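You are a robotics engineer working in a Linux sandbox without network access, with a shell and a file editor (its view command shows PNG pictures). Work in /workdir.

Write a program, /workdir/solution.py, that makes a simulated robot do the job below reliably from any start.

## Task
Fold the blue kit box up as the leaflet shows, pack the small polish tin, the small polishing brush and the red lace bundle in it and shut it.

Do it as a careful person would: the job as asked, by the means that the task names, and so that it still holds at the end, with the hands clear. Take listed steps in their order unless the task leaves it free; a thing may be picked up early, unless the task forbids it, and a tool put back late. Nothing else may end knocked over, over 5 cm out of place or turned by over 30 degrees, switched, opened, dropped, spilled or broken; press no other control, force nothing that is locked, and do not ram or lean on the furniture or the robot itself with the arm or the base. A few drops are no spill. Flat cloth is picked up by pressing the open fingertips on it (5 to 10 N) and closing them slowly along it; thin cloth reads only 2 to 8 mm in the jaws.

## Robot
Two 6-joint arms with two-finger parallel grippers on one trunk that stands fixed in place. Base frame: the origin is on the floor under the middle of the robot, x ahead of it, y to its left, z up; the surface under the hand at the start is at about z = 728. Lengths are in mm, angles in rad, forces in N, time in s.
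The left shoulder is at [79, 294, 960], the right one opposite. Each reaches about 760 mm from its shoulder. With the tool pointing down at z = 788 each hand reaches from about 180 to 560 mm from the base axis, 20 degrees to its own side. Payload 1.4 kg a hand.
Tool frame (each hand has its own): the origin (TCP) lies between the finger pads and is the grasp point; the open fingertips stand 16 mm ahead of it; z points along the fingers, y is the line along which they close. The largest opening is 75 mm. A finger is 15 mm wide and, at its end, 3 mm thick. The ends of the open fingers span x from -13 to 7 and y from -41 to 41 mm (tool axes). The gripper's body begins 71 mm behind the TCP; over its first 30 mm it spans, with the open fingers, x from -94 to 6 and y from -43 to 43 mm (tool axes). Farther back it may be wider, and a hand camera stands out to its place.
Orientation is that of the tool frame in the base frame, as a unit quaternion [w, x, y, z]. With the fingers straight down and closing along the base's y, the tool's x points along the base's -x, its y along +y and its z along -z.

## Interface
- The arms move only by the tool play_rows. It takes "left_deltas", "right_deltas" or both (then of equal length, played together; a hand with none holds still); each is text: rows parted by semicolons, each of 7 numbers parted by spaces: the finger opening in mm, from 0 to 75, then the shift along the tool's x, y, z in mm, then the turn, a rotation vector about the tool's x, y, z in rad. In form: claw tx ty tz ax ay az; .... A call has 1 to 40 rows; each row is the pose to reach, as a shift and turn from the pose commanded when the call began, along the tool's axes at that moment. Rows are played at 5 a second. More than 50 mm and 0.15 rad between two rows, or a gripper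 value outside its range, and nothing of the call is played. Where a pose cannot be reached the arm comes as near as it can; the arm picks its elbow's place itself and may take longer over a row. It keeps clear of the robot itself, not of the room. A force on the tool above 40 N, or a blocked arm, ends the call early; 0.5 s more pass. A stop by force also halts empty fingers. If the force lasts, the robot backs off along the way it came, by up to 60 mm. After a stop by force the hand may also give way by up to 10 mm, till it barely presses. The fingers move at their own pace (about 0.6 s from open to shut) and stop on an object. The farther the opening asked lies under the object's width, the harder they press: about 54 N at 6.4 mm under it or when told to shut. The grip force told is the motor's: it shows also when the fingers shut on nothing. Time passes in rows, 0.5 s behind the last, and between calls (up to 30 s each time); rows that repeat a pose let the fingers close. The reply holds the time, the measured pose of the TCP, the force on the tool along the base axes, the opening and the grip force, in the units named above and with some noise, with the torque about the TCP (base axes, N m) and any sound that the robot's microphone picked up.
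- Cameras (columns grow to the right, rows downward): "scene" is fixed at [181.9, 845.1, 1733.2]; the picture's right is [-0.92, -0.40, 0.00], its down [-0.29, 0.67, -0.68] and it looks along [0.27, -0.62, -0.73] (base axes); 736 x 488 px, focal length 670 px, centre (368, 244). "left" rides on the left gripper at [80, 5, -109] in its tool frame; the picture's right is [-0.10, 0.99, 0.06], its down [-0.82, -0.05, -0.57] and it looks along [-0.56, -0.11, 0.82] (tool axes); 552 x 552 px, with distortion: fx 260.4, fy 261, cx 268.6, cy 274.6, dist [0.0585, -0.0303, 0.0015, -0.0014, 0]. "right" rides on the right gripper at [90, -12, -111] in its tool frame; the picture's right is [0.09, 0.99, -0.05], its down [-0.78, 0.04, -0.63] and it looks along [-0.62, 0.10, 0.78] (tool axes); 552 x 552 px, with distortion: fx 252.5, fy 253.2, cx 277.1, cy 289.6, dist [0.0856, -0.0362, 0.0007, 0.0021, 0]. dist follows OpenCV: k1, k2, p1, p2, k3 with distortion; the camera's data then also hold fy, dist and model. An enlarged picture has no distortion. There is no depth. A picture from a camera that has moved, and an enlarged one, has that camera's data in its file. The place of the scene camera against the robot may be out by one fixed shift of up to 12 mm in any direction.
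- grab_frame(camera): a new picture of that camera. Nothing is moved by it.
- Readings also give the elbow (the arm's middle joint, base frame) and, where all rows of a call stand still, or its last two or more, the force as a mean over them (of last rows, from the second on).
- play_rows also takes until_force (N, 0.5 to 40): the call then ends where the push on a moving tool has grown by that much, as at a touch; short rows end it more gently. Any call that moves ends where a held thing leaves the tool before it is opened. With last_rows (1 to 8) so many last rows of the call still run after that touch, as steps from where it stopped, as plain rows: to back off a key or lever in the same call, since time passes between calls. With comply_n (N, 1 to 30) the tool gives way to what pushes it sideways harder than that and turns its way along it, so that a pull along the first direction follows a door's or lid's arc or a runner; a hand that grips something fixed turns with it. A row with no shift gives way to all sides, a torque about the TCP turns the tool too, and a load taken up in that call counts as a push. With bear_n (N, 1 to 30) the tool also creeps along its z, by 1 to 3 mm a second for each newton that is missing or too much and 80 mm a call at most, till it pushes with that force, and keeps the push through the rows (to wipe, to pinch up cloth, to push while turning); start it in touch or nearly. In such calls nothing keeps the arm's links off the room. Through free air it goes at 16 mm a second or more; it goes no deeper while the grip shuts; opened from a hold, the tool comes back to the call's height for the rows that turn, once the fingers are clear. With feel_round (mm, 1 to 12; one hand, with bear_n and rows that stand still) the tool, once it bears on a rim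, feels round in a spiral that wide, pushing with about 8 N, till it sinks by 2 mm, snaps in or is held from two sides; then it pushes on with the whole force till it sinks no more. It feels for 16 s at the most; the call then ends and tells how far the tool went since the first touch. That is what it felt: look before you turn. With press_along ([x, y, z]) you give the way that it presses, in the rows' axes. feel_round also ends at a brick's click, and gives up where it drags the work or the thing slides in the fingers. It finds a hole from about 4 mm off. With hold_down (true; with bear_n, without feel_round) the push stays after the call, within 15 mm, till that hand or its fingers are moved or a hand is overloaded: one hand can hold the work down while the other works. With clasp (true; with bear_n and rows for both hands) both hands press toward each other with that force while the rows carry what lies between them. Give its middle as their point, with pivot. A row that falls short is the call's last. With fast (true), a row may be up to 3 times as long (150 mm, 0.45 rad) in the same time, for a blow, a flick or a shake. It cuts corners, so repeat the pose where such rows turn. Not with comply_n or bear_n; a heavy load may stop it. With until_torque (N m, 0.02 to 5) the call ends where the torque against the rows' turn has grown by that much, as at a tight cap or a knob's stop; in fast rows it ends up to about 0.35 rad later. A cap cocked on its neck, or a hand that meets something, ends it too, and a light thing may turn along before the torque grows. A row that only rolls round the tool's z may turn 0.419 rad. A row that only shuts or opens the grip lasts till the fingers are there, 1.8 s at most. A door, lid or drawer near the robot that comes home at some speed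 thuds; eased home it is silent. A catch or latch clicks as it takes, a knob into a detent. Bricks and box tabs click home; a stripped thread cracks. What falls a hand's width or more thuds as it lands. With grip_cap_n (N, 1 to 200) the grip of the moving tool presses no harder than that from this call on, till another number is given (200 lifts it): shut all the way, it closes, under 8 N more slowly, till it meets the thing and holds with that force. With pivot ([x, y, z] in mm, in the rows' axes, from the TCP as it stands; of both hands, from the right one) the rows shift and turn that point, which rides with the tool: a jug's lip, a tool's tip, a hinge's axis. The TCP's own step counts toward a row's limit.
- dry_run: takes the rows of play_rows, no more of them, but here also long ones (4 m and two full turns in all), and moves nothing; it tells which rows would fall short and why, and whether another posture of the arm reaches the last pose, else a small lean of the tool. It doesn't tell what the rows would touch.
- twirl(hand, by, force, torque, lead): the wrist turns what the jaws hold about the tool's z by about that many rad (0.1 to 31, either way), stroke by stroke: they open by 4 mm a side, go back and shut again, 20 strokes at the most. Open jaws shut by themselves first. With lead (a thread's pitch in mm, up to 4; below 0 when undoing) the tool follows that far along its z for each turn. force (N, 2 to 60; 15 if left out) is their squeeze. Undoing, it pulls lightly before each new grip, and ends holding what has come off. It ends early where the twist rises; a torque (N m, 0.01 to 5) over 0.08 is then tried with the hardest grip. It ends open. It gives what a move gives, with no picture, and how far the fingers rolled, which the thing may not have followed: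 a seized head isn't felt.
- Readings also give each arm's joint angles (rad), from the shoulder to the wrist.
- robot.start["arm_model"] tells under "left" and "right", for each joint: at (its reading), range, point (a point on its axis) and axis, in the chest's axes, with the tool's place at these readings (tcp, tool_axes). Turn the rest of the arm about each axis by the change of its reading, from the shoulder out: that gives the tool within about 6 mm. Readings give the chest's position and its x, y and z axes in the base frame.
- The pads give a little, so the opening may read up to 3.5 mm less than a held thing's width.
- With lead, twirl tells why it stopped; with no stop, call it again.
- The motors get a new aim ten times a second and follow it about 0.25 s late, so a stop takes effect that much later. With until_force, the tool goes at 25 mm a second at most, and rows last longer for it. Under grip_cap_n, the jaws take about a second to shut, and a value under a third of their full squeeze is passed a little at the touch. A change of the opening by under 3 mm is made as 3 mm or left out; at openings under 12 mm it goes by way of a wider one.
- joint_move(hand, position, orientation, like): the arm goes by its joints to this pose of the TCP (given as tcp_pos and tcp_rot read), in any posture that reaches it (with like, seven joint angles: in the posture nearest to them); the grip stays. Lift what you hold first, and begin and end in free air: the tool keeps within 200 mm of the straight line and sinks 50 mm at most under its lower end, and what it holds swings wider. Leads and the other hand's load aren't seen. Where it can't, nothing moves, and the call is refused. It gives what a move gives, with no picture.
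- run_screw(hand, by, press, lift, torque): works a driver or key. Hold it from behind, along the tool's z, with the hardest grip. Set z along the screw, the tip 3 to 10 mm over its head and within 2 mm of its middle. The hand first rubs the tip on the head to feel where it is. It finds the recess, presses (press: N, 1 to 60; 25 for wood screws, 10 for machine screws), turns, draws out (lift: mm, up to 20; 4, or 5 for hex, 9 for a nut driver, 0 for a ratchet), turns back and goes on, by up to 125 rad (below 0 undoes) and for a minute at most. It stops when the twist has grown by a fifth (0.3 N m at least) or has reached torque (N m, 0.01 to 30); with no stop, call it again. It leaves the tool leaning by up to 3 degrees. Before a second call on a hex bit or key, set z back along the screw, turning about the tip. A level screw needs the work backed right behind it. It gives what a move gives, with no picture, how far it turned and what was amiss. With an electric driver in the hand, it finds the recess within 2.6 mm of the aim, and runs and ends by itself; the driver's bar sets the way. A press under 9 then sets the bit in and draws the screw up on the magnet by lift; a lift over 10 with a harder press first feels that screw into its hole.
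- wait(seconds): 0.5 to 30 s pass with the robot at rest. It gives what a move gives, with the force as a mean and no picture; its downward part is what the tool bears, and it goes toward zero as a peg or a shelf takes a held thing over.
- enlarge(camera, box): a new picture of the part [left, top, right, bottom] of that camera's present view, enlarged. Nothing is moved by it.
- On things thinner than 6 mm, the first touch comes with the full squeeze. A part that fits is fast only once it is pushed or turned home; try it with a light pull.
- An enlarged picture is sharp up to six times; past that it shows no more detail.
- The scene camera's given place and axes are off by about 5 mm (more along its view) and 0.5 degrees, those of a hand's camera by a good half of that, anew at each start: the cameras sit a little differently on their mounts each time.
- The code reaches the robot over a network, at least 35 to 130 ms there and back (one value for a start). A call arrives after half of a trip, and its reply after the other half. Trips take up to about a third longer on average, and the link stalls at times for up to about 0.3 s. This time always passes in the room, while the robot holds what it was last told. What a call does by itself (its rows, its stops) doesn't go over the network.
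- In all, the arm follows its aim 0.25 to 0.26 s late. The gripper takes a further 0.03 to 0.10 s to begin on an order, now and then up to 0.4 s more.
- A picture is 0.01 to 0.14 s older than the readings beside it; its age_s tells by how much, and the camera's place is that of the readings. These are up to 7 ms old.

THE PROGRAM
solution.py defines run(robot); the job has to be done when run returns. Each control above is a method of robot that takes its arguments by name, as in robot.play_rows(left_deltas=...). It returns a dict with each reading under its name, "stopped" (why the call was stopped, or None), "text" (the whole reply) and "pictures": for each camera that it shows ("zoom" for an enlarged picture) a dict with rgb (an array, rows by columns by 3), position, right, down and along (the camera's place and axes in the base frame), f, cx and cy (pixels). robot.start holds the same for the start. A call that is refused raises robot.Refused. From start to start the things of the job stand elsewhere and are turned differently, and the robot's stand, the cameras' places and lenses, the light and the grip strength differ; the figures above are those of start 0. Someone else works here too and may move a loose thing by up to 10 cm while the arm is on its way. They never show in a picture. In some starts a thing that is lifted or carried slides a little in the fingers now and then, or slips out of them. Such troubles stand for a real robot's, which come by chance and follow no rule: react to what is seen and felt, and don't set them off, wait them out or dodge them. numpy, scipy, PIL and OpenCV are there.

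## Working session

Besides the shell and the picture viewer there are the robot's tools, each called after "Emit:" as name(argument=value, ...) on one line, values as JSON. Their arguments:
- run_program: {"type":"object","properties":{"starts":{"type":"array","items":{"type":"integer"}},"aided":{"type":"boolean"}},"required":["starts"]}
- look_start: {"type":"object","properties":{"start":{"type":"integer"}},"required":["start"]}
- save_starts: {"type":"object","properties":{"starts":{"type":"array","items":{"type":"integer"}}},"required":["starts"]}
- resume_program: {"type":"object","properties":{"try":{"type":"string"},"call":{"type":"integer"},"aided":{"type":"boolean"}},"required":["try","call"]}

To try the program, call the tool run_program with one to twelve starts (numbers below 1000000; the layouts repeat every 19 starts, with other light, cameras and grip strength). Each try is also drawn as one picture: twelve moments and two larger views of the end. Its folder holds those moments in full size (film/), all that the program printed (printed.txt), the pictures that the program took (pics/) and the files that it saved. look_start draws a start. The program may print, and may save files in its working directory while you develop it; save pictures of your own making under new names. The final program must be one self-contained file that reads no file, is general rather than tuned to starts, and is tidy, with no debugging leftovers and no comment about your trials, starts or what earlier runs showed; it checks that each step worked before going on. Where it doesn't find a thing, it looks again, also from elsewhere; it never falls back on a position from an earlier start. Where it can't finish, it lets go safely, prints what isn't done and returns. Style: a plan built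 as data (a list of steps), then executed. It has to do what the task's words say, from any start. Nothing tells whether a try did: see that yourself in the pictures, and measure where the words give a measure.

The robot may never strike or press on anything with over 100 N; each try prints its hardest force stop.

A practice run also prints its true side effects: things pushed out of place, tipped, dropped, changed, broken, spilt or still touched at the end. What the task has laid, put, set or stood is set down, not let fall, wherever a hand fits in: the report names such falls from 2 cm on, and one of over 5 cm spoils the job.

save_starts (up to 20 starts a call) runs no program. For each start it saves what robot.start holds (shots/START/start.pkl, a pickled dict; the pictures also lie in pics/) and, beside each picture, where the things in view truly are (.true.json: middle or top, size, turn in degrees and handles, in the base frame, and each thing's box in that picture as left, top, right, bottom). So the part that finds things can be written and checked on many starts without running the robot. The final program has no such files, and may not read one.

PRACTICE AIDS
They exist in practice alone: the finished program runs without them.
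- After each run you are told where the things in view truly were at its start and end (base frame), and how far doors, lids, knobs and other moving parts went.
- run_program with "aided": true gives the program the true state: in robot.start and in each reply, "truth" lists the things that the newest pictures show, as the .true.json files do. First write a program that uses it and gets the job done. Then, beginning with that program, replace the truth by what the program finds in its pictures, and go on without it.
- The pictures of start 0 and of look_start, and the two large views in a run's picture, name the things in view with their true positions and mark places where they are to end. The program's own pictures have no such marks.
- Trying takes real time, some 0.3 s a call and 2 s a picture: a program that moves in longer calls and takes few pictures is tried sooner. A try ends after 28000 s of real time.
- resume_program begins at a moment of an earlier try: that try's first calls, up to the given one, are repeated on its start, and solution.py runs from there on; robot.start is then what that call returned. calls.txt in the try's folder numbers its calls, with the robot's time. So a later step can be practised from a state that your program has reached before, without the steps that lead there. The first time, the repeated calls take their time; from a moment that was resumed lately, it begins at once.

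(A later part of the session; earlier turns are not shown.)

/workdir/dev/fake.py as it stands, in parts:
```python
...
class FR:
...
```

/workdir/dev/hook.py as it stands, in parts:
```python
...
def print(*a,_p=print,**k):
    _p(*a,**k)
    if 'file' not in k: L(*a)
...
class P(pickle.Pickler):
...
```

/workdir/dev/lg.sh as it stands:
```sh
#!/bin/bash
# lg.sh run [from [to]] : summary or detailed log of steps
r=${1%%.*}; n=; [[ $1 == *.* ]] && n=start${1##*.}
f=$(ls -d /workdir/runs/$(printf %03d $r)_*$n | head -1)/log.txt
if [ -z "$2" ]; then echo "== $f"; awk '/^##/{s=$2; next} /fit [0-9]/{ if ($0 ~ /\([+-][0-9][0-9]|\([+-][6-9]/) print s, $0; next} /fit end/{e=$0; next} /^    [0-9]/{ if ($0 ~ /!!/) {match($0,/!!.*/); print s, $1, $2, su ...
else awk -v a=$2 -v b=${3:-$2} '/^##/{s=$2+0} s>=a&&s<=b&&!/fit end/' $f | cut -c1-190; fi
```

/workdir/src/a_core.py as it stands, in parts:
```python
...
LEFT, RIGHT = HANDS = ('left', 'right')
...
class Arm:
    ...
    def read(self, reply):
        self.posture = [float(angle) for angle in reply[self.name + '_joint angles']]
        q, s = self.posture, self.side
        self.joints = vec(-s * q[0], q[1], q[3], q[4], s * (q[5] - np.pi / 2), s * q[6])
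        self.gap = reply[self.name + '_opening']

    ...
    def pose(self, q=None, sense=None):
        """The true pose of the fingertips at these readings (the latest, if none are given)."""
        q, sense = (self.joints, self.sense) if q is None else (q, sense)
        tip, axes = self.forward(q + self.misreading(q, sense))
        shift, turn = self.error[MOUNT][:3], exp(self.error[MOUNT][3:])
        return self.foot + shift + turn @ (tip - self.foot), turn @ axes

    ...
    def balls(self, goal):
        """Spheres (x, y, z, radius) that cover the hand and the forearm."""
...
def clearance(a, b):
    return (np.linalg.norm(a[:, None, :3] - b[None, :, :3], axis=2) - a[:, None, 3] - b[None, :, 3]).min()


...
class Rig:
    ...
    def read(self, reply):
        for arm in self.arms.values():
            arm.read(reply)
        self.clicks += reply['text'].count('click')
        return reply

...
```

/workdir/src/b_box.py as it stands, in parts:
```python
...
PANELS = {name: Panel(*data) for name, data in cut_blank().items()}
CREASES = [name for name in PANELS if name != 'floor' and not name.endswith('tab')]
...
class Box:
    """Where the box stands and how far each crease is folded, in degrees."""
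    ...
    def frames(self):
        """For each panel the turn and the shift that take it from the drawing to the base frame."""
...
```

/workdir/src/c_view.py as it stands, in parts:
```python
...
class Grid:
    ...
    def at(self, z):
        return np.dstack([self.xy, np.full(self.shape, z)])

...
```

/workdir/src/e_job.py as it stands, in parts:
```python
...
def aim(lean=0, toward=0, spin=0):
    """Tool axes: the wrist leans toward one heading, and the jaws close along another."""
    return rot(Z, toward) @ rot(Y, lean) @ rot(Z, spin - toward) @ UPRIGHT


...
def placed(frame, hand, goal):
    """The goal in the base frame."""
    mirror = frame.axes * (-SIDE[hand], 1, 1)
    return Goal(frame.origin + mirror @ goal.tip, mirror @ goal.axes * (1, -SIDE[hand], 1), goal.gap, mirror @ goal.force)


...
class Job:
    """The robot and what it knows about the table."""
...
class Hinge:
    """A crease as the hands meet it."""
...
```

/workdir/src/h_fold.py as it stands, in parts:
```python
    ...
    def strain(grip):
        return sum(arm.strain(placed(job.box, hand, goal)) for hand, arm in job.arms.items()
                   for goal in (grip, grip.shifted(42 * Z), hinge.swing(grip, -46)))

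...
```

Emit:
run_program(starts=[0,2,3,4,16,18], aided=true)

```text
start 0: the program ran to its end; ended at 1219 s after 586 calls; force stops 0; side effects: none; picture: runs/063_start0/film.png
truly, at the start (base frame, mm): blue kit box middle [490.0, 49.0, 730.0], turned -58.0 degrees; small polish tin middle [587.0, 336.0, 738.0], turned 116.0 degrees; small polishing brush middle [352.0, -152.0, 739.0], turned -122.0 degrees; red lace bundle middle [429.0, 255.0, 737.0], turned 124.0 degrees; blue kit box inner wall middle [371.0, -26.0, 730.0], turned to 0.0 degrees (shut 90.0, open 0.0); blue kit box left side middle [426.0, 150.0, 730.0], turned to 0.0 degrees (shut 90.0, open 0.0); blue kit box wall top middle [393.0, -13.0, 730.0], turned to -0.0 degrees (shut 90.0, open 0.0); blue kit box left front ear middle [348.0, 100.0, 730.0], turned to -0.0 degrees (shut 90.0, open 0.0); blue kit box front wall middle [414.0, 1.0, 730.0], turned to -0.0 degrees (shut 90.0, open 0.0); blue kit box left back ear middle [501.0, 197.0, 730.0], turned to 0.0 degrees (shut 90.0, open 0.0); blue kit box right front ear middle [476.0, -100.0, 730.0], turned to -0.0 degrees (shut 90.0, open 0.0); blue kit box right side middle [554.0, -51.0, 730.0], turned to 0.0 degrees (shut 90.0, open 0.0); blue kit box left lid wing middle [580.0, 235.0, 730.0], turned to 0.0 degrees (shut 90.0, open 0.0); blue kit box back wall middle [565.0, 97.0, 730.0], turned to -0.0 degrees (shut 90.0, open 0.0); shaped foam pad middle [496.0, -303.0, 733.0], turned -23.0 degrees; blue kit box lid middle [636.0, 142.0, 730.0], turned to -0.0 degrees (shut 90.0, open 0.0)
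truly, at the end (base frame, mm): blue kit box middle [412.0, 6.0, 730.0], turned -88.0 degrees; small polish tin middle [587.0, 336.0, 738.0], turned 116.0 degrees; blue kit box inside top [414.0, 6.0, 731.0], turned -88.0 degrees; small polishing brush middle [335.0, -273.0, 739.0], turned -122.0 degrees; red lace bundle middle [425.0, 273.0, 737.0], turned 125.0 degrees; blue kit box left lid wing middle [583.0, 122.0, 730.0], turned to 0.0 degrees (shut 90.0, open 0.0); blue kit box back wall middle [501.0, 10.0, 730.0], turned to 0.0 degrees (shut 90.0, open 0.0); blue kit box left back ear middle [495.0, 128.0, 730.0], turned to 0.0 degrees (shut 90.0, open 0.0); blue kit box right back ear middle [506.0, -109.0, 730.0], turned to 0.0 degrees (shut 90.0, open 0.0); blue kit box right side middle [417.0, -113.0, 730.0], turned to 0.0 degrees (shut 90.0, open 0.0); blue kit box lid middle [585.0, 13.0, 730.0], turned to -0.0 degrees (shut 90.0, open 0.0); blue kit box front wall middle [323.0, 2.0, 730.0], turned to 0.0 degrees (shut 90.0, open 0.0); blue kit box right lid wing middle [592.0, -95.0, 730.0], turned to 0.0 degrees (shut 90.0, open 0.0); blue kit box lid flap middle [664.0, 17.0, 730.0], turned to 0.0 degrees (shut 90.0, open 0.0); blue kit box left side middle [407.0, 125.0, 730.0], turned to 0.0 degrees (shut 90.0, open 0.0); blue kit box right front ear middle [325.0, -117.0, 730.0], turned to 0.0 degrees (shut 90.0, open 0.0)
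truly, parts that move: blue kit box inner wall turns from 90 (shut) to 0 (open) degrees: 0 at the start, 0 to 0 on the way, -0 at the end; blue kit box left side turns from 90 (shut) to 0 (open) degrees: 0 at the start, 0 to 0 on the way, 0 at the end; blue kit box wall top turns from 90 (shut) to 0 (open) degrees: -0 at the start, -0 to -0 on the way, -0 at the end; blue kit box left front ear turns from 90 (shut) to 0 (open) degrees: -0 at the start, -0 to -0 on the way, 0 at the end; blue kit box front wall turns from 90 (shut) to 0 (open) degrees: -0 at the start, -0 to -0 on the way, 0 at the end; blue kit box left back ear turns from 90 (shut) to 0 (open) degrees: 0 at the start, 0 to 0 on the way, 0 at the end; blue kit box right front ear turns from 90 (shut) to 0 (open) degrees: -0 at the start, -0 to -0 on the way, 0 at the end; blue kit box right side turns from 90 (shut) to 0 (open) degrees: 0 at the start, 0 to 0.1 on the way, 0 at the end
bring the flat box in front of the robot: the flat box does not follow the hands
bring the flat box in front of the robot: the flat box does not follow the hands
bring the flat box in front of the robot: the flat box does not follow the hands
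Not done: bring the flat box in front of the robot; gauge the hands against the box; fold the right side up; fold the left side up; fold the right back ear in; fold the left back ear in; loosen the back wall; move the tray to where the front wall can be worked; fold the right front ear in; fold the left front ear in; loosen the front wall; roll the front wall over and lock it; move the tray to where the lid can be worked; loosen the lid wings; fold the right lid wing in; fold the left lid wing in; raise the back wall and fold the flap in; pack the polish tin; pack the polishing brush; pack the lace bundle; shut the lid

start 2: the program ran to its end; ended at 1380 s after 632 calls; force stops 0; side effects: none; picture: runs/063_start2/film.png
truly, at the start (base frame, mm): blue kit box middle [401.0, -146.0, 736.0], turned -111.0 degrees; small polish tin middle [619.0, -14.0, 744.0], turned 15.0 degrees; blue kit box inside top [403.0, -146.0, 737.0], turned -111.0 degrees; small polishing brush middle [365.0, -393.0, 745.0], turned -65.0 degrees; red lace bundle middle [469.0, 147.0, 743.0], turned 63.0 degrees; blue kit box right front ear middle [273.0, -223.0, 736.0], turned to -0.0 degrees (shut 90.0, open 0.0); blue kit box right side middle [358.0, -257.0, 736.0], turned to 0.0 degrees (shut 90.0, open 0.0); blue kit box front wall middle [318.0, -113.0, 736.0], turned to -0.0 degrees (shut 90.0, open 0.0); blue kit box right back ear middle [441.0, -288.0, 736.0], turned to 0.0 degrees (shut 90.0, open 0.0); blue kit box wall top middle [294.0, -104.0, 736.0], turned to -0.0 degrees (shut 90.0, open 0.0); blue kit box inner wall middle [270.0, -95.0, 736.0], turned to -0.0 degrees (shut 90.0, open 0.0); blue kit box back wall middle [485.0,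 -178.0, 736.0], turned to -0.0 degrees (shut 90.0, open 0.0); blue kit box right lid wing middle [526.0, -310.0, 736.0], turned to 0.0 degrees (shut 90.0, open 0.0); shaped foam pad middle [386.0, -492.0, 739.0], turned 10.0 degrees; blue kit box left front ear middle [359.0, -1.0, 736.0], turned to -0.0 degrees (shut 90.0, open 0.0); blue kit box left side middle [444.0, -34.0, 736.0], turned to 0.0 degrees (shut 90.0, open 0.0)
truly, at the end (base frame, mm): blue kit box middle [395.0, 10.0, 736.0], turned -90.0 degrees; blue kit box inside top [396.0, 10.0, 737.0], turned -90.0 degrees; blue kit box right lid wing middle [400.0, -81.0, 763.0], turned to 93.1 degrees (shut 90.0, open 0.0); blue kit box right side middle [396.0, -87.0, 758.0], turned to 89.4 degrees (shut 90.0, open 0.0); blue kit box left lid wing middle [399.0, 100.0, 763.0], turned to 98.9 degrees (shut 90.0, open 0.0); blue kit box left side middle [394.0, 107.0, 758.0], turned to 90.0 degrees (shut 90.0, open 0.0); blue kit box right front ear middle [332.0, -59.0, 758.0], turned to 89.6 degrees (shut 90.0, open 0.0); blue kit box left front ear middle [331.0, 77.0, 758.0], turned to 89.6 degrees (shut 90.0, open 0.0); blue kit box lid middle [402.0, 10.0, 779.0], turned to 93.8 degrees (shut 90.0, open 0.0); blue kit box wall top middle [331.0, 10.0, 781.0], turned to 87.9 degrees (shut 90.0, open 0.0); blue kit box lid flap middle [339.0, 10.0, 760.0], turned to 85.8 degrees (shut 90.0, open 0.0); blue kit box front wall middle [328.0, 10.0, 758.0], turned to 89.3 degrees (shut 90.0, open 0.0); blue kit box back wall middle [462.0, 11.0, 758.0], turned to 87.3 degrees (shut 90.0, open 0.0); shaped foam pad middle [386.0, -492.0, 739.0], turned 10.0 degrees
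truly, parts that move: blue kit box right front ear turns from 90 (shut) to 0 (open) degrees: -0 at the start, -22.1 to 151.1 on the way, 89.6 at the end; blue kit box right side turns from 90 (shut) to 0 (open) degrees: 0 at the start, 0 to 144 on the way, 89.4 at the end; blue kit box front wall turns from 90 (shut) to 0 (open) degrees: -0 at the start, -0 to 90.9 on the way, 89.3 at the end; blue kit box right back ear turns from 90 (shut) to 0 (open) degrees: 0 at the start, -22.1 to 157.8 on the way, 89.5 at the end; blue kit box wall top turns from 90 (shut) to 0 (open) degrees: -0 at the start, -0 to 98.2 on the way, 87.9 at the end; blue kit box inner wall turns from 90 (shut) to 0 (open) degrees: -0 at the start, -0 to 109.4 on the way, 91.2 at the end; blue kit box back wall turns from 90 (shut) to 0 (open) degrees: -0 at the start, -0.4 to 90.6 on the way, 87.3 at the end; blue kit box right lid wing turns from 90 (shut) to 0 (open) degrees: 0 at the start, -0.1 to 161.9 on the way, 93.1 at the end
set the polish tin out of the way: the polish tin is not between the fingers
set the polish tin out of the way: the polish tin is not between the fingers
fold the left side up: the left side stands at 1 degrees
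fold the left side up: the left side stands at 1 degrees
The box is folded, packed and shut.

start 3: the program ran to its end; ended at 130 s after 65 calls; force stops 0; side effects: none; picture: runs/063_start3/film.png
truly, at the start (base frame, mm): blue kit box middle [260.0, 155.0, 724.0], turned -75.0 degrees; small polish tin middle [292.0, 358.0, 732.0], turned -107.0 degrees; blue kit box inside top [262.0, 156.0, 725.0], turned -75.0 degrees; small polishing brush middle [301.0, -183.0, 733.0], turned -64.0 degrees; red lace bundle middle [550.0, 427.0, 731.0], turned -175.0 degrees; blue kit box right side middle [292.0, 41.0, 724.0], turned to 0.0 degrees (shut 90.0, open 0.0); blue kit box right front ear middle [203.0, 16.0, 724.0], turned to -0.0 degrees (shut 90.0, open 0.0); blue kit box right back ear middle [377.0, 64.0, 724.0], turned to 0.0 degrees (shut 90.0, open 0.0); blue kit box left back ear middle [314.0, 294.0, 724.0], turned to 0.0 degrees (shut 90.0, open 0.0); blue kit box front wall middle [174.0, 132.0, 724.0], turned to -0.0 degrees (shut 90.0, open 0.0); blue kit box wall top middle [149.0, 125.0, 724.0], turned to -0.0 degrees (shut 90.0, open 0.0); blue kit box left side middle [229.0, 270.0, 724.0], turned to 0.0 degrees (shut 90.0, open 0.0); blue kit box left lid wing middle [401.0, 307.0, 724.0], turned to 0.0 degrees (shut 90.0, open 0.0); blue kit box back wall middle [346.0, 179.0, 724.0], turned to -0.0 degrees (shut 90.0, open 0.0); blue kit box inner wall middle [125.0, 118.0, 724.0], turned to -0.0 degrees (shut 90.0, open 0.0); blue kit box right lid wing middle [459.0, 97.0, 724.0], turned to 0.0 degrees (shut 90.0, open 0.0)
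truly, at the end (base frame, mm): blue kit box middle [282.0, -8.0, 724.0], turned -66.0 degrees; small polish tin middle [292.0, 358.0, 732.0], turned -107.0 degrees; blue kit box inside top [283.0, -7.0, 725.0], turned -66.0 degrees; small polishing brush middle [535.0, -293.0, 733.0], turned -65.0 degrees; red lace bundle middle [550.0, 427.0, 731.0], turned -175.0 degrees; blue kit box front wall middle [200.0, -44.0, 724.0], turned to 0.0 degrees (shut 90.0, open 0.0); blue kit box back wall middle [363.0, 28.0, 724.0], turned to 0.0 degrees (shut 90.0, open 0.0); blue kit box wall top middle [176.0, -54.0, 724.0], turned to 0.0 degrees (shut 90.0, open 0.0); blue kit box right side middle [329.0, -117.0, 724.0], turned to 0.1 degrees (shut 90.0, open 0.0); blue kit box left side middle [234.0, 101.0, 724.0], turned to 0.0 degrees (shut 90.0, open 0.0); blue kit box inner wall middle [153.0, -65.0, 724.0], turned to 0.0 degrees (shut 90.0, open 0.0); blue kit box right front ear middle [245.0, -154.0, 724.0], turned to 0.0 degrees (shut 90.0, open 0.0); blue kit box left front ear middle [150.0, 64.0, 724.0], turned to 0.0 degrees (shut 90.0, open 0.0); blue kit box right back ear middle [410.0, -81.0, 724.0], turned to 0.0 degrees (shut 90.0, open 0.0); blue kit box left back ear middle [315.0, 136.0, 724.0], turned to 0.0 degrees (shut 90.0, open 0.0); blue kit box lid middle [440.0, 61.0, 724.0], turned to -0.0 degrees (shut 90.0, open 0.0)
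truly, parts that move: blue kit box right side turns from 90 (shut) to 0 (open) degrees: 0 at the start, 0 to 0.1 on the way, 0.1 at the end; blue kit box right front ear turns from 90 (shut) to 0 (open) degrees: -0 at the start, -0 to -0 on the way, 0 at the end; blue kit box right back ear turns from 90 (shut) to 0 (open) degrees: 0 at the start, 0 to 0 on the way, 0 at the end; blue kit box left back ear turns from 90 (shut) to 0 (open) degrees: 0 at the start, 0 to 0 on the way, 0 at the end; blue kit box front wall turns from 90 (shut) to 0 (open) degrees: -0 at the start, -0 to -0 on the way, 0 at the end; blue kit box wall top turns from 90 (shut) to 0 (open) degrees: -0 at the start, -0 to -0 on the way, 0 at the end; blue kit box left side turns from 90 (shut) to 0 (open) degrees: 0 at the start, 0 to 0 on the way, 0 at the end; blue kit box left lid wing turns from 90 (shut) to 0 (open) degrees: 0 at the start, 0 to 0 on the way, 0 at the end
bring the flat box in front of the robot: a move was cut short (right hand out of reach, approached as far as the arm can: row 13 (row 13: the arm would meet the robot's body; short by 11.0 mm and 0.0 rad))
bring the flat box in front of the robot: a move was cut short (right hand out of reach, approached as far as the arm can: row 10 (row 10: the arm would meet the robot's body; short by 8.0 mm and 0.017 rad))
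bring the flat box in front of the robot: a move was cut short (right hand out of reach, approached as far as the arm can: row 10 (row 10: the arm would meet the robot's body; short by 13.0 mm and 0.035 rad))
Not done: bring the flat box in front of the robot; gauge the hands against the box; fold the right side up; fold the left side up; fold the right back ear in; fold the left back ear in; loosen the back wall; move the tray to where the front wall can be worked; fold the right front ear in; fold the left front ear in; loosen the front wall; roll the front wall over and lock it; move the tray to where the lid can be worked; loosen the lid wings; fold the right lid wing in; fold the left lid wing in; raise the back wall and fold the flap in; pack the polish tin; pack the polishing brush; pack the lace bundle; shut the lid

start 4: the program ran to its end; ended at 1471 s after 640 calls; force stops 0; side effects: none; picture: runs/063_start4/film.png
truly, at the start (base frame, mm): blue kit box middle [452.0, -37.0, 729.0], turned -163.0 degrees; small polish tin middle [384.0, 229.0, 737.0], turned -152.0 degrees; blue kit box inside top [453.0, -39.0, 731.0], turned -163.0 degrees; small polishing brush middle [500.0, 252.0, 739.0], turned 15.0 degrees; red lace bundle middle [278.0, -240.0, 737.0], turned 34.0 degrees; blue kit box inner wall middle [412.0, 98.0, 729.0], turned to 0.0 degrees (shut 90.0, open 0.0); blue kit box wall top middle [419.0, 73.0, 729.0], turned to -0.0 degrees (shut 90.0, open 0.0); blue kit box front wall middle [427.0, 48.0, 729.0], turned to -0.0 degrees (shut 90.0, open 0.0); blue kit box right side middle [338.0, -71.0, 729.0], turned to 0.0 degrees (shut 90.0, open 0.0); blue kit box right front ear middle [312.0, 17.0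, 729.0], turned to -0.0 degrees (shut 90.0, open 0.0); blue kit box left front ear middle [540.0, 85.0, 729.0], turned to -0.0 degrees (shut 90.0, open 0.0); blue kit box right back ear middle [364.0, -156.0, 729.0], turned to 0.0 degrees (shut 90.0, open 0.0); blue kit box right lid wing middle [398.0, -237.0, 729.0], turned to 0.0 degrees (shut 90.0, open 0.0); blue kit box back wall middle [478.0, -123.0, 729.0], turned to -0.0 degrees (shut 90.0, open 0.0); blue kit box left side middle [567.0, -3.0, 729.0], turned to 0.0 degrees (shut 90.0, open 0.0); shaped foam pad middle [382.0, -323.0, 733.0], turned -44.0 degrees
truly, at the end (base frame, mm): blue kit box middle [460.0, -109.0, 729.0], turned -76.0 degrees; small polish tin middle [460.0, -153.0, 740.0], turned -155.0 degrees; blue kit box inside top [462.0, -109.0, 731.0], turned -76.0 degrees; small polishing brush middle [459.0, -71.0, 742.0], turned 21.0 degrees; red lace bundle middle [481.0, -188.0, 740.0], turned 14.0 degrees; blue kit box left lid wing middle [528.0, 19.0, 822.0], turned to 24.1 degrees (shut 90.0, open 0.0); blue kit box lid flap middle [550.0, -87.0, 892.0], turned to 54.9 degrees (shut 90.0, open 0.0); blue kit box wall top middle [399.0, -125.0, 774.0], turned to 92.4 degrees (shut 90.0, open 0.0); blue kit box lid middle [561.0, -84.0, 819.0], turned to 48.8 degrees (shut 90.0, open 0.0); blue kit box front wall middle [395.0, -126.0, 752.0], turned to 89.4 degrees (shut 90.0, open 0.0); blue kit box inner wall middle [402.0, -124.0, 752.0], turned to 86.7 degrees (shut 90.0, open 0.0); blue kit box left back ear middle [505.0, -25.0, 751.0], turned to 88.0 degrees (shut 90.0, open 0.0); blue kit box left side middle [437.0, -16.0, 752.0], turned to 91.7 degrees (shut 90.0,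 open 0.0); blue kit box back wall middle [542.0, -89.0, 744.0], turned to 38.9 degrees (shut 90.0, open 0.0); blue kit box right side middle [484.0, -203.0, 752.0], turned to 89.8 degrees (shut 90.0, open 0.0); shaped foam pad middle [382.0, -323.0, 733.0], turned -44.0 degrees
truly, parts that move: blue kit box inner wall turns from 90 (shut) to 0 (open) degrees: 0 at the start, 0 to 108.3 on the way, 86.7 at the end; blue kit box wall top turns from 90 (shut) to 0 (open) degrees: -0 at the start, -0 to 99.3 on the way, 92.4 at the end; blue kit box front wall turns from 90 (shut) to 0 (open) degrees: -0 at the start, -0 to 90.8 on the way, 89.4 at the end; blue kit box right side turns from 90 (shut) to 0 (open) degrees: 0 at the start, 0 to 146.5 on the way, 89.8 at the end; blue kit box right front ear turns from 90 (shut) to 0 (open) degrees: -0 at the start, -27.9 to 154.9 on the way, 89.6 at the end; blue kit box left front ear turns from 90 (shut) to 0 (open) degrees: -0 at the start, -28 to 148.5 on the way, 89.6 at the end; blue kit box right back ear turns from 90 (shut) to 0 (open) degrees: 0 at the start, -27.9 to 158.5 on the way, 133.9 at the end; blue kit box right lid wing turns from 90 (shut) to 0 (open) degrees: 0 at the start, -0.3 to 172 on the way, 102.3 at the end
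shut the lid: the back wall stands at 104 degrees
shut the lid: the back wall stands at 114 degrees
shut the lid: the box is not seen clearly
Not done: shut the lid

start 16: the program ran to its end; ended at 1010 s after 442 calls; force stops 0; side effects: none; picture: runs/063_start16/film.png
truly, at the start (base frame, mm): blue kit box middle [328.0, 116.0, 731.0], turned -73.0 degrees; small polish tin middle [220.0, 425.0, 739.0], turned -59.0 degrees; blue kit box inside top [330.0, 116.0, 733.0], turned -73.0 degrees; small polishing brush middle [389.0, 404.0, 741.0], turned 5.0 degrees; red lace bundle middle [436.0, -64.0, 739.0], turned -164.0 degrees; blue kit box right front ear middle [276.0, -25.0, 731.0], turned to -0.0 degrees (shut 90.0, open 0.0); blue kit box front wall middle [243.0, 89.0, 731.0], turned to -0.0 degrees (shut 90.0, open 0.0); blue kit box wall top middle [218.0, 82.0, 731.0], turned to -0.0 degrees (shut 90.0, open 0.0); blue kit box inner wall middle [194.0, 74.0, 731.0], turned to 0.0 degrees (shut 90.0, open 0.0); blue kit box right side middle [363.0, 2.0, 731.0], turned to 0.0 degrees (shut 90.0, open 0.0); blue kit box left side middle [293.0, 230.0, 731.0], turned to 0.0 degrees (shut 90.0, open 0.0); blue kit box left front ear middle [205.0, 202.0, 731.0], turned to -0.0 degrees (shut 90.0, open 0.0); blue kit box right back ear middle [448.0, 28.0, 731.0], turned to 0.0 degrees (shut 90.0, open 0.0); blue kit box back wall middle [414.0, 142.0, 731.0], turned to -0.0 degrees (shut 90.0, open 0.0); blue kit box left back ear middle [378.0, 256.0, 731.0], turned to 0.0 degrees (shut 90.0, open 0.0); blue kit box left lid wing middle [464.0, 272.0, 731.0], turned to 0.0 degrees (shut 90.0, open 0.0)
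truly, at the end (base frame, mm): blue kit box middle [509.0, -187.0, 741.0], turned -128.0 degrees; small polish tin middle [220.0, 425.0, 739.0], turned -59.0 degrees; blue kit box inside top [510.0, -188.0, 743.0], turned -128.0 degrees; small polishing brush middle [389.0, 404.0, 741.0], turned 5.0 degrees; red lace bundle middle [385.0, -263.0, 739.0], turned 167.0 degrees; blue kit box inner wall middle [430.0, -125.0, 802.0], turned to 27.4 degrees (shut 90.0, open 0.0); blue kit box wall top middle [430.0, -126.0, 777.0], turned to 18.5 degrees (shut 90.0, open 0.0); blue kit box right front ear middle [407.0, -205.0, 772.0], turned to 77.6 degrees (shut 90.0, open 0.0); blue kit box front wall middle [444.0, -136.0, 758.0], turned to 45.5 degrees (shut 90.0, open 0.0); blue kit box left front ear middle [500.0, -93.0, 765.0], turned to 87.7 degrees (shut 90.0, open 0.0); shaped foam pad middle [441.0, -198.0, 735.0], turned -9.0 degrees; blue kit box right side middle [445.0, -269.0, 763.0], turned to 70.9 degrees (shut 90.0, open 0.0); blue kit box left side middle [569.0, -110.0, 764.0], turned to 87.9 degrees (shut 90.0, open 0.0); blue kit box right back ear middle [511.0, -289.0, 771.0], turned to 88.3 degrees (shut 90.0, open 0.0); blue kit box left back ear middle [605.0, -170.0, 765.0], turned to 85.6 degrees (shut 90.0, open 0.0); blue kit box back wall middle [579.0, -241.0, 749.0], turned to 19.9 degrees (shut 90.0, open 0.0)
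truly, parts that move: blue kit box right front ear turns from 90 (shut) to 0 (open) degrees: -0 at the start, -28.3 to 152.1 on the way, 77.6 at the end; blue kit box front wall turns from 90 (shut) to 0 (open) degrees: -0 at the start, -0 to 90.6 on the way, 45.5 at the end; blue kit box wall top turns from 90 (shut) to 0 (open) degrees: -0 at the start, -0.2 to 77.7 on the way, 18.5 at the end; blue kit box inner wall turns from 90 (shut) to 0 (open) degrees: 0 at the start, 0 to 114.6 on the way, 27.4 at the end; blue kit box right side turns from 90 (shut) to 0 (open) degrees: 0 at the start, 0 to 146.7 on the way, 70.9 at the end; blue kit box left side turns from 90 (shut) to 0 (open) degrees: 0 at the start, 0 to 148.1 on the way, 87.9 at the end; blue kit box left front ear turns from 90 (shut) to 0 (open) degrees: -0 at the start, -34.2 to 154.6 on the way, 87.7 at the end; blue kit box right back ear turns from 90 (shut) to 0 (open) degrees: 0 at the start, -28.3 to 156.1 on the way, 88.3 at the end
roll the front wall over and lock it: the tabs have not clicked home
roll the front wall over and lock it: the front wall stands at 53 degrees
roll the front wall over and lock it: a move was cut short (stopped in row 4 (right hand): the held thing left the tool; the commanded pose is now the measured one)
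roll the front wall over and lock it: the front wall stands at 48 degrees
roll the front wall over and lock it: a move was cut short (stopped in row 3 (right hand): the held thing left the tool; the commanded pose is now the measured one)
roll the front wall over and lock it: a move was cut short (stopped in row 16 (right hand): the held thing left the tool; the commanded pose is now the measured one)
Not done: roll the front wall over and lock it; move the tray to where the lid can be worked; loosen the lid wings; fold the right lid wing in; fold the left lid wing in; raise the back wall and fold the flap in; pack the polish tin; pack the polishing brush; pack the lace bundle; shut the lid

start 18: the program ran to its end; ended at 1191 s after 497 calls; force stops 0; side effects: none; picture: runs/063_start18/film.png
truly, at the start (base frame, mm): blue kit box middle [406.0, 29.0, 732.0], turned 74.0 degrees; small polish tin middle [579.0, 231.0, 740.0], turned 83.0 degrees; blue kit box inside top [404.0, 30.0, 734.0], turned 74.0 degrees; small polishing brush middle [677.0, 299.0, 742.0], turned 105.0 degrees; red lace bundle middle [459.0, -193.0, 740.0], turned -171.0 degrees; blue kit box left back ear middle [288.0, -60.0, 732.0], turned to 0.0 degrees (shut 90.0, open 0.0); blue kit box right back ear middle [354.0, 168.0, 732.0], turned to 0.0 degrees (shut 90.0, open 0.0); blue kit box left side middle [373.0, -85.0, 732.0], turned to 0.0 degrees (shut 90.0, open 0.0); blue kit box right lid wing middle [267.0, 183.0, 732.0], turned to 0.0 degrees (shut 90.0, open 0.0); blue kit box right side middle [439.0, 144.0, 732.0], turned to -0.0 degrees (shut 90.0, open 0.0); blue kit box left lid wing middle [207.0, -26.0, 732.0], turned to 0.0 degrees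 (shut 90.0, open 0.0); blue kit box back wall middle [320.0, 54.0, 732.0], turned to 0.0 degrees (shut 90.0, open 0.0); blue kit box left front ear middle [461.0, -111.0, 732.0], turned to 0.0 degrees (shut 90.0, open 0.0); blue kit box lid middle [239.0, 77.0, 732.0], turned to -0.0 degrees (shut 90.0, open 0.0); blue kit box front wall middle [492.0, 4.0, 732.0], turned to 0.0 degrees (shut 90.0, open 0.0); blue kit box lid flap middle [163.0, 100.0, 732.0], turned to -0.0 degrees (shut 90.0, open 0.0)
truly, at the end (base frame, mm): blue kit box middle [515.0, 75.0, 732.0], turned -51.0 degrees; small polish tin middle [566.0, 262.0, 740.0], turned 83.0 degrees; blue kit box inside top [516.0, 76.0, 734.0], turned -51.0 degrees; red lace bundle middle [558.0, -338.0, 740.0], turned -143.0 degrees; blue kit box right side middle [578.0, -2.0, 755.0], turned to 82.3 degrees (shut 90.0, open 0.0); blue kit box right front ear middle [508.0, -23.0, 758.0], turned to 81.6 degrees (shut 90.0, open 0.0); blue kit box left side middle [453.0, 150.0, 755.0], turned to 87.6 degrees (shut 90.0, open 0.0); blue kit box left front ear middle [421.0, 87.0, 756.0], turned to 87.4 degrees (shut 90.0, open 0.0); blue kit box right back ear middle [611.0, 58.0, 758.0], turned to 88.1 degrees (shut 90.0, open 0.0); blue kit box left back ear middle [519.0, 172.0, 756.0], turned to 87.3 degrees (shut 90.0, open 0.0); blue kit box wall top middle [429.0, 5.0, 752.0], turned to 4.0 degrees (shut 90.0, open 0.0); blue kit box front wall middle [447.0, 20.0, 741.0], turned to 24.3 degrees (shut 90.0, open 0.0); blue kit box inner wall middle [412.0, -10.0, 764.0], turned to -1.2 degrees (shut 90.0, open 0.0); blue kit box left lid wing middle [578.0, 268.0, 764.0], turned to 0.1 degrees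 (shut 90.0, open 0.0); blue kit box back wall middle [583.0, 131.0, 739.0], turned to 17.1 degrees (shut 90.0, open 0.0); blue kit box right lid wing middle [716.0, 100.0, 764.0], turned to 0.2 degrees (shut 90.0, open 0.0)
truly, parts that move: blue kit box left back ear turns from 90 (shut) to 0 (open) degrees: 0 at the start, -27.9 to 156.2 on the way, 87.3 at the end; blue kit box right back ear turns from 90 (shut) to 0 (open) degrees: 0 at the start, -18.3 to 155.5 on the way, 88.1 at the end; blue kit box left side turns from 90 (shut) to 0 (open) degrees: 0 at the start, 0 to 146.5 on the way, 87.6 at the end; blue kit box right lid wing turns from 90 (shut) to 0 (open) degrees: 0 at the start, -0.1 to 0.2 on the way, 0.2 at the end; blue kit box right side turns from 90 (shut) to 0 (open) degrees: -0 at the start, -0 to 142.6 on the way, 82.3 at the end; blue kit box left lid wing turns from 90 (shut) to 0 (open) degrees: 0 at the start, -0.1 to 0.2 on the way, 0.1 at the end; blue kit box back wall turns from 90 (shut) to 0 (open) degrees: 0 at the start, -0.3 to 43.1 on the way, 17.1 at the end; blue kit box left front ear turns from 90 (shut) to 0 (open) degrees: 0 at the start, -27.9 to 154.2 on the way, 87.4 at the end
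roll the front wall over and lock it: the tabs have not clicked home
roll the front wall over and lock it: the front wall stands at 40 degrees
roll the front wall over and lock it: the tabs have not clicked home
roll the front wall over and lock it: the front wall stands at 22 degrees
roll the front wall over and lock it: the tabs have not clicked home
roll the front wall over and lock it: the front wall stands at 21 degrees
Not done: roll the front wall over and lock it; move the tray to where the lid can be worked; loosen the lid wings; fold the right lid wing in; fold the left lid wing in; raise the back wall and fold the flap in; pack the polish tin; pack the polishing brush; pack the lace bundle; shut the lid
```

```bash
cd /workdir; dev/lg.sh 63.18 15 15 | head -42 | cut -c1-150; dev/lg.sh 63.16 15 15 | head -30| cut -c1-150
```

```text
## 15 roll the front wall over and lock it t=856 cpu 89
    371 travel  l(46,13,16 lag -1,2,4 g0.0) r(35,-171,16 lag -4,5,4 g0.0)
    372 hold_down  l(46,15,-2 lag -1,0,5 F 0,0,-28 g0.0) bw=13 ls=92 lbe=85
    373 roll_fron  r(32,-165,23 lag -1,8,-1 F 0,1,3 g0.0) fw=25
    374 roll_fron  r(29,-142,46 lag 2,-5,-5 F 0,2,1 g0.0) fw=39 wt=5 iw=4
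    375 roll_fron  r(27,-127,60 lag 4,-3,-1 F 0,2,-1 g0.0) fw=47
    376 roll_fron  r(26,-98,75 lag 5,-12,-3 F 0,3,1 g0.0) fw=63 wt=7 iw=6
    377 roll_fron  r(27,-79,81 lag 4,-7,-2 F 0,2,1 g0.0) fw=74 box419,4,-87.7
    378 roll_fron  r(27,-55,81 lag 4,-7,0 F 0,3,0 g0.0) fw=90 wt=5 iw=3 rfe=90 lfe=90
    379 roll_fron  r(28,-52,80 lag 3,1,1 F 0,6,-3 g0.0) wt=9 rfe=93 lfe=94
    380 roll_fron  r(29,-69,78 lag 2,6,-1 F 0,5,-5 g40.1) wt=18 iw=8 bw=11 rfe=104 lfe=111
    381 roll_fron  r(37,-73,62 lag -6,12,8 F 0,3,-6 g46.6) wt=15 iw=4 box428,0,-83.7
    382 roll_fron  r(40,-76,50 lag -9,18,12 F 0,2,-7 g51.2) bw=9 rfe=100 lfe=106 box431,-1,-82.5
    383 roll_fron  r(42,-80,40 lag -11,23,13 F 0,0,-7 g54.2) iw=8 rfe=98 lfe=102
    384 roll_fron  r(49,-91,24 lag -18,34,20 F 0,-2,-7 g54.2) rfe=93 lfe=96
    385 roll_fron  r(50,-99,16 lag -19,41,19 F 0,-4,-6 g51.0) wt=13 iw=6 rfe=91 lfe=91
    386 roll_fron  r(52,-112,8 lag -21,52,20 F 0,-5,-5 g47.9) fw=87 wt=11 rfe=89 box433,-1,-82.0
    387 roll_fron  r(52,-112,7 lag -21,49,14 F 0,-6,-4 g41.8) iw=4
    388 roll_fron  r(51,-113,6 lag -20,46,11 F 0,-7,-2 g34.9) fw=83
    389 roll_fron  r(40,-81,9 lag -9,18,7 g5.7) fw=91
    390 ease_off  l(47,12,14 lag -2,3,4 g0.0) fw=65 wt=8 iw=2 bw=16 rfe=87 ls=88 lfe=88 box477,13,-76.1
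    391 travel  l(60,-63,55 lag 0,3,0 g0.0) fw=50 wt=6 box490,54,-50.3
    392 lock_fron  r(34,-69,11 lag -3,6,5 g7.1)
    393 lock_fron  l(60,-64,47 lag 0,4,1 g0.0) fw=46 box491,56,-49.5
    394 lock_fron  l(98,-85,0 lag -38,25,48 F 0,0,-30 g0.0) fw=36 wt=4 iw=-2 box492,60,-58.1
    395 lock_fron  r(35,-70,11 lag -4,7,5 g40.1) box503,65,-56.0
    396 ease_off  l(59,-52,64 lag 1,-8,-1 g0.0) fw=41 box511,57,-51.5
    397 lock_fron  r(35,-70,11 lag -4,7,5 g8.4)
    398 lock_fron  l(63,-61,42 lag -3,1,6 g0.0)
    399 lock_fron  l(100,-85,0 lag -40,25,48 F 0,0,-32 g0.0)
    400 lock_fron  r(35,-70,11 lag -4,7,5 g40.3)
    401 ease_off  l(61,-57,62 lag -1,-3,1 g0.0)
    402 lock_fron  r(35,-70,11 lag -4,7,5 g8.8)
    403 lock_fron  l(63,-62,42 lag -3,2,6 g0.0)
    404 lock_fron  l(100,-86,0 lag -40,26,48 F 0,0,-34 g0.0)
    405 lock_fron  r(35,-70,11 lag -4,7,5 g39.9)
    406 ease_off  l(61,-57,62 lag -1,-3,1 g0.0)
    407 lock_fron  r(29,-60,73 lag 2,-3,-3 g39.9)
roll the front wall over and lock it: the tabs have not clicked home
    408 let_go  l(61,-55,63 lag 1,-2,-1 g0.0) r(28,-58,76 lag 1,-2,-3 g39.9)
    409 let_go  l(61,-55,63 lag 1,-2,-1 g0.0) r(28,-59,76 lag 1,-2,-3 g53.8)
    410 let_go  l(79,-57,93 lag 0,-1,-1 g0.0) r(40,-59,110 lag 1,-1,-3 g53.8)
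## 15 roll the front wall over and lock it t=682 cpu 55
    313 travel  l(46,12,17 lag -1,3,3 g0.0) r(36,-170,16 lag -5,4,4 g0.0)
    314 hold_down  l(47,18,2 lag -2,-3,1 F 0,0,-28 g0.0) ls=92 lbe=87
    315 roll_fron  r(29,-162,22 lag 2,5,0 F 0,1,3 g0.0) fw=25
    316 roll_fron  r(26,-143,46 lag 5,-4,-5 F 0,2,2 g0.0) fw=38 wt=4 iw=4 box404,20,-90.6
    317 roll_fron  r(26,-125,62 lag 5,-6,-3 F 0,2,0 g0.0) fw=47 wt=6 iw=6
    318 roll_fron  r(27,-102,75 lag 4,-8,-3 F 0,3,1 g0.0) fw=60 box406,20,-90.6
    319 roll_fron  r(28,-79,81 lag 3,-7,-2 F 0,2,1 g0.0) fw=74
    320 roll_fron  r(28,-55,81 lag 3,-7,-1 F 0,3,0 g0.0) fw=89 bw=18 rfe=90 box408,20,-90.6
    321 roll_fron  r(30,-46,79 lag 1,-5,2 F 0,6,-3 g0.0) wt=13 iw=9 lfe=90
    322 roll_fron  r(34,-55,76 lag -3,-8,1 F 0,5,-5 g40.3) wt=18 rfe=91 box418,18,-88.3
    323 roll_fron  r(33,-51,68 lag -2,-9,1 F 0,3,-6 g47.2) wt=35 iw=12 box421,18,-88.3
    324 roll_fron  r(32,-49,60 lag -1,-9,2 F 0,2,-7 g52.2) wt=56
    325 roll_fron  r(31,-49,53 lag 0,-8,0 F 0,0,-7 g55.1) wt=68
    326 roll_fron  r(30,-52,46 lag 1,-5,-2 F 0,-2,-7 g55.1) wt=71 iw=28
    327 roll_fron  r(30,-53,41 lag 1,-5,-5 F 0,-4,-6 g52.6) wt=74 iw=44
    328 roll_fron  r(32,-59,30 lag -1,-1,-3 F 0,-5,-5 g49.0) iw=80
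    329 roll_fron  r(31,-60,24 lag 0,-3,-3 F 0,-6,-4 g42.5) wt=76 iw=91 rfe=90
    330 roll_fron  r(30,-58,22 lag 1,-8,-5 F 0,-7,-2 g36.0) iw=94
    331 roll_fron  r(27,-46,24 lag 4,-17,-8 g10.4) wt=70 iw=105 box419,19,-89.4
    332 ease_off  l(45,12,16 lag 0,3,2 g0.0) iw=109
    333 travel  l(62,-61,52 lag -2,1,3 g0.0)
    334 lock_fron  r(28,-49,23 lag 3,-14,-7 g9.4)
    335 lock_fron  l(62,-62,45 lag -2,2,3 g0.0)
    336 lock_fron  l(67,-61,37 lag -7,1,11 F 0,0,-30 g0.0)
    337 lock_fron  r(27,-50,23 lag 4,-13,-7 g39.6) wt=65 iw=87
    338 ease_off  l(61,-58,63 lag -1,-2,0 g0.0) fw=87 ls=88
    339 lock_fron  r(28,-53,22 lag 3,-10,-6 g9.0) fw=90 iw=114 box415,18,-90.0
    340 lock_fron  l(63,-64,45 lag -3,4,3 g0.0)
    341 lock_fron  l(68,-65,36 lag -8,5,12 F 0,0,-32 g0.0)
```

```bash
cd /workdir; cat >> dev/lib.py <<'EOF'
from scipy.spatial import ConvexHull
def finger_room(g,angles,zmin=10):
    """box-frame goal (right hand) -> least distance of raised card rims to the fingers"""
    b=Box((0,0,0),0,{**dict.fromkeys(CREASES,0),**angles}); P=np.concatenate([PANELS[n].rim@R.T+s for n,(R,s) in b.frames().items()]); P=(P[P[:,2]>zmin]-g.tip)@g.axes
    f=[(5,-1,1),(5,4,1),(-6,-1,1),(-6,4,1),(9,-2,-30),(8,14,-40),(6,-4,-80),(6,26,-80),(-60,-2,-68),(-60,24,-68)]
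    return min((P@E[:,:3].T+E[:,3]).max(1).min() for s in (1,-1) for E in [ConvexHull([(x,s*(g.gap/2+y),z) for x,y,z in f]).equations])
EOF
cat > /tmp/a.py <<'EOF'
import sys; sys.path.insert(0,'/workdir/dev'); __name__='x'
exec(open('/workdir/dev/fake.py').read())
job=Job(FR); job.box=Box((402,10,728),-90)
R,L=job.arms[RIGHT],job.arms[LEFT]
def cl(r,l): 
    r,l=placed(job.box,RIGHT,r),placed(job.box,LEFT,l); return clearance(R.balls(r),L.balls(l))
up={'right side':88}
def ear(way):
    hinge=Hinge((96.5,63.2*way,0),Z*way,Y*way)
    def on_ear(angle,out,height,facing=None):
        facing = angle if facing is None else facing
        return pose(hinge.at(angle,out)+height*Z,aim(np.interp(facing, (50, 110), (30, 15)), 0, np.clip(90 + way * (facing - 90), 10, 100 if way > 0 else 130)))
    return [on_ear(*s) for s in [(35,45,12),(55,43,14),(75,40,18),(95,37,22),(115,37,22),(136,38,20),(115,42,20,136),(90,42,20,136),(70,42,20,136)]]
for x,y,l,t,s in (55,0,22,0,10),(53,0,30,0,10),(45,0,26,0,10),(45,0,26,0,0),(45,0,26,0,-15),(50,0,22,0,-15),(45,-15,26,0,-15),(45,15,26,0,-10),(45,15,28,0,20),(45,15,32,0,0),(42,15,27,0,10):
    g=pose((x,y,3),aim(l,t,s)); print(x,y,l,t,s,'wall %.0f'%finger_room(g,up),'ears in %.0f'%finger_room(g,{**up,'right back ear':88,'right front ear':88}),['%.0f'%min(cl(e,g) for e in ear(w)) for w in (1,-1)],'roll %.0f'%min(cl(pose((31,yy,z),aim(20,0,90),gp),g) for yy,z,gp in ((-50,80,0),(-50,60,55),(-60,16,5))),L.strain(placed(job.box,LEFT,g)))
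print(finger_room(pose((33,0,3),aim(29,0,90),20),up),finger_room(pose((45,-22,3),aim(28,-40,70)),{**up,'front wall':90,'wall top':90,'inner wall':90}))
EOF
python3 /tmp/a.py;  dev/lg.sh 63.18 14 14 | tail -n 2 | cut -c1-150; dev/lg.sh 63.2 15 15 | head -30| cut -c1-150
```

```text
55 0 22 0 10 wall 2 ears in 2 ['11', '32'] roll 23 0.0
53 0 30 0 10 wall -4 ears in -4 ['22', '43'] roll 33 0.0
45 0 26 0 10 wall 6 ears in 6 ['8', '29'] roll 21 0.0
45 0 26 0 0 wall 5 ears in 5 ['20', '33'] roll 26 0.0
45 0 26 0 -15 wall -6 ears in -6 ['28', '41'] roll 31 0.0
50 0 22 0 -15 wall -5 ears in -5 ['27', '39'] roll 27 0.0
45 -15 26 0 -15 wall -6 ears in -6 ['31', '35'] roll 26 0.0
45 15 26 0 -10 wall -3 ears in -3 ['24', '45'] roll 35 0.0
45 15 28 0 20 wall 3 ears in 0 ['3', '35'] roll 28 0.0
45 15 32 0 0 wall -2 ears in -5 ['31', '49'] roll 43 0.0
42 15 27 0 10 wall 7 ears in -2 ['8', '34'] roll 29 0.0
27.782786819992904 0.6973422183915758
    368 travel  l(135,-15,115 lag 0,0,0 g0.0) r(135,-14,116 lag 0,-1,-1 g0.0)
  fit 370 [417.   3. 731.] -87.1 err [-7.8  5.2  0.4] 0.5 fw=22 bw=17 rs=85 rfe=87 rbe=88 ls=88 lfe=87 lbe=89
## 15 roll the front wall over and lock it t=912 cpu 63
    423 travel  l(46,11,15 lag -1,4,5 g0.0) r(37,-171,13 lag -6,5,7 g0.0)
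    424 hold_down  l(47,14,-2 lag -2,1,5 F 0,0,-28 g0.0) bw=14 ls=92 lbe=85
    425 roll_fron  r(32,-163,20 lag -1,6,3 F 0,1,3 g0.0) fw=23
    426 roll_fron  r(26,-143,47 lag 5,-4,-7 F 0,2,3 g0.0) fw=35 wt=4 iw=3
    427 roll_fron  r(26,-123,63 lag 5,-8,-5 F 0,3,1 g0.0) fw=48 wt=7 iw=6
    428 roll_fron  r(26,-100,74 lag 5,-10,-2 F 0,3,1 g0.0) fw=62 box412,14,-93.4
    429 roll_fron  r(27,-78,83 lag 4,-9,-4 F 0,2,1 g0.0) fw=75
    430 roll_fron  r(27,-55,83 lag 4,-7,-2 F 0,3,0 g0.0) fw=90 rfe=90 lfe=90
    431 roll_fron  r(28,-48,80 lag 3,-3,1 F 0,6,-3 g0.0) wt=13 iw=10 rfe=93 lfe=93
    432 roll_fron  r(30,-54,77 lag 1,-10,-1 F 0,5,-5 g40.6) wt=34 iw=12 rfe=97 lfe=97 box414,14,-92.9
    433 roll_fron  r(29,-52,64 lag 2,-9,6 F 0,3,-6 g47.4) wt=57 bw=13
    434 roll_fron  r(29,-54,55 lag 2,-4,7 F 0,2,-7 g51.2) wt=66
    435 roll_fron  r(29,-55,46 lag 2,-2,7 F 0,0,-7 g54.4) wt=82 rs=88 lfe=94
    436 roll_fron  r(28,-59,38 lag 3,2,6 F 0,-2,-7 g54.4) wt=98 rs=90 rfe=92 lfe=90
    437 roll_fron  r(28,-62,32 lag 3,4,3 F 0,-4,-6 g51.5) iw=25
    438 roll_fron  r(28,-65,26 lag 3,5,1 F 0,-5,-5 g48.0) iw=42 rfe=90
    439 roll_fron  r(27,-70,22 lag 4,7,-1 F 0,-6,-4 g42.2) iw=59 box415,15,-94.0
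    440 roll_fron  r(24,-68,20 lag 7,1,-3 F 0,-7,-2 g35.8) fw=89
    441 roll_fron  r(22,-59,22 lag 9,-4,-6 g16.6) wt=85 iw=78 box411,18,-96.3
    442 ease_off  l(45,12,16 lag 0,3,2 g0.0) wt=71 iw=109 rs=88 box415,16,-94.0
    443 travel  l(63,-61,52 lag -3,1,3 g0.0)
    444 lock_fron  r(27,-59,20 lag 4,-4,-4 g8.6)
    445 lock_fron  l(63,-62,51 lag -3,2,-3 g0.0)
    446 lock_fron  l(66,-66,42 lag -6,6,6 F 0,0,-30 g0.0)
  >> heard: click, click
    447 lock_fron  r(28,-60,17 lag 3,-3,-1 g39.7) fw=90 wt=89 iw=90
    448 ease_off  l(61,-57,65 lag -1,-3,-2 g0.0)
    449 lock_fron  r(29,-59,73 lag 2,-4,-3 g39.7)
    450 travel  l(139,99,150 lag 1,1,0 g0.0) r(140,98,149 lag 0,2,1 g0.0)
```

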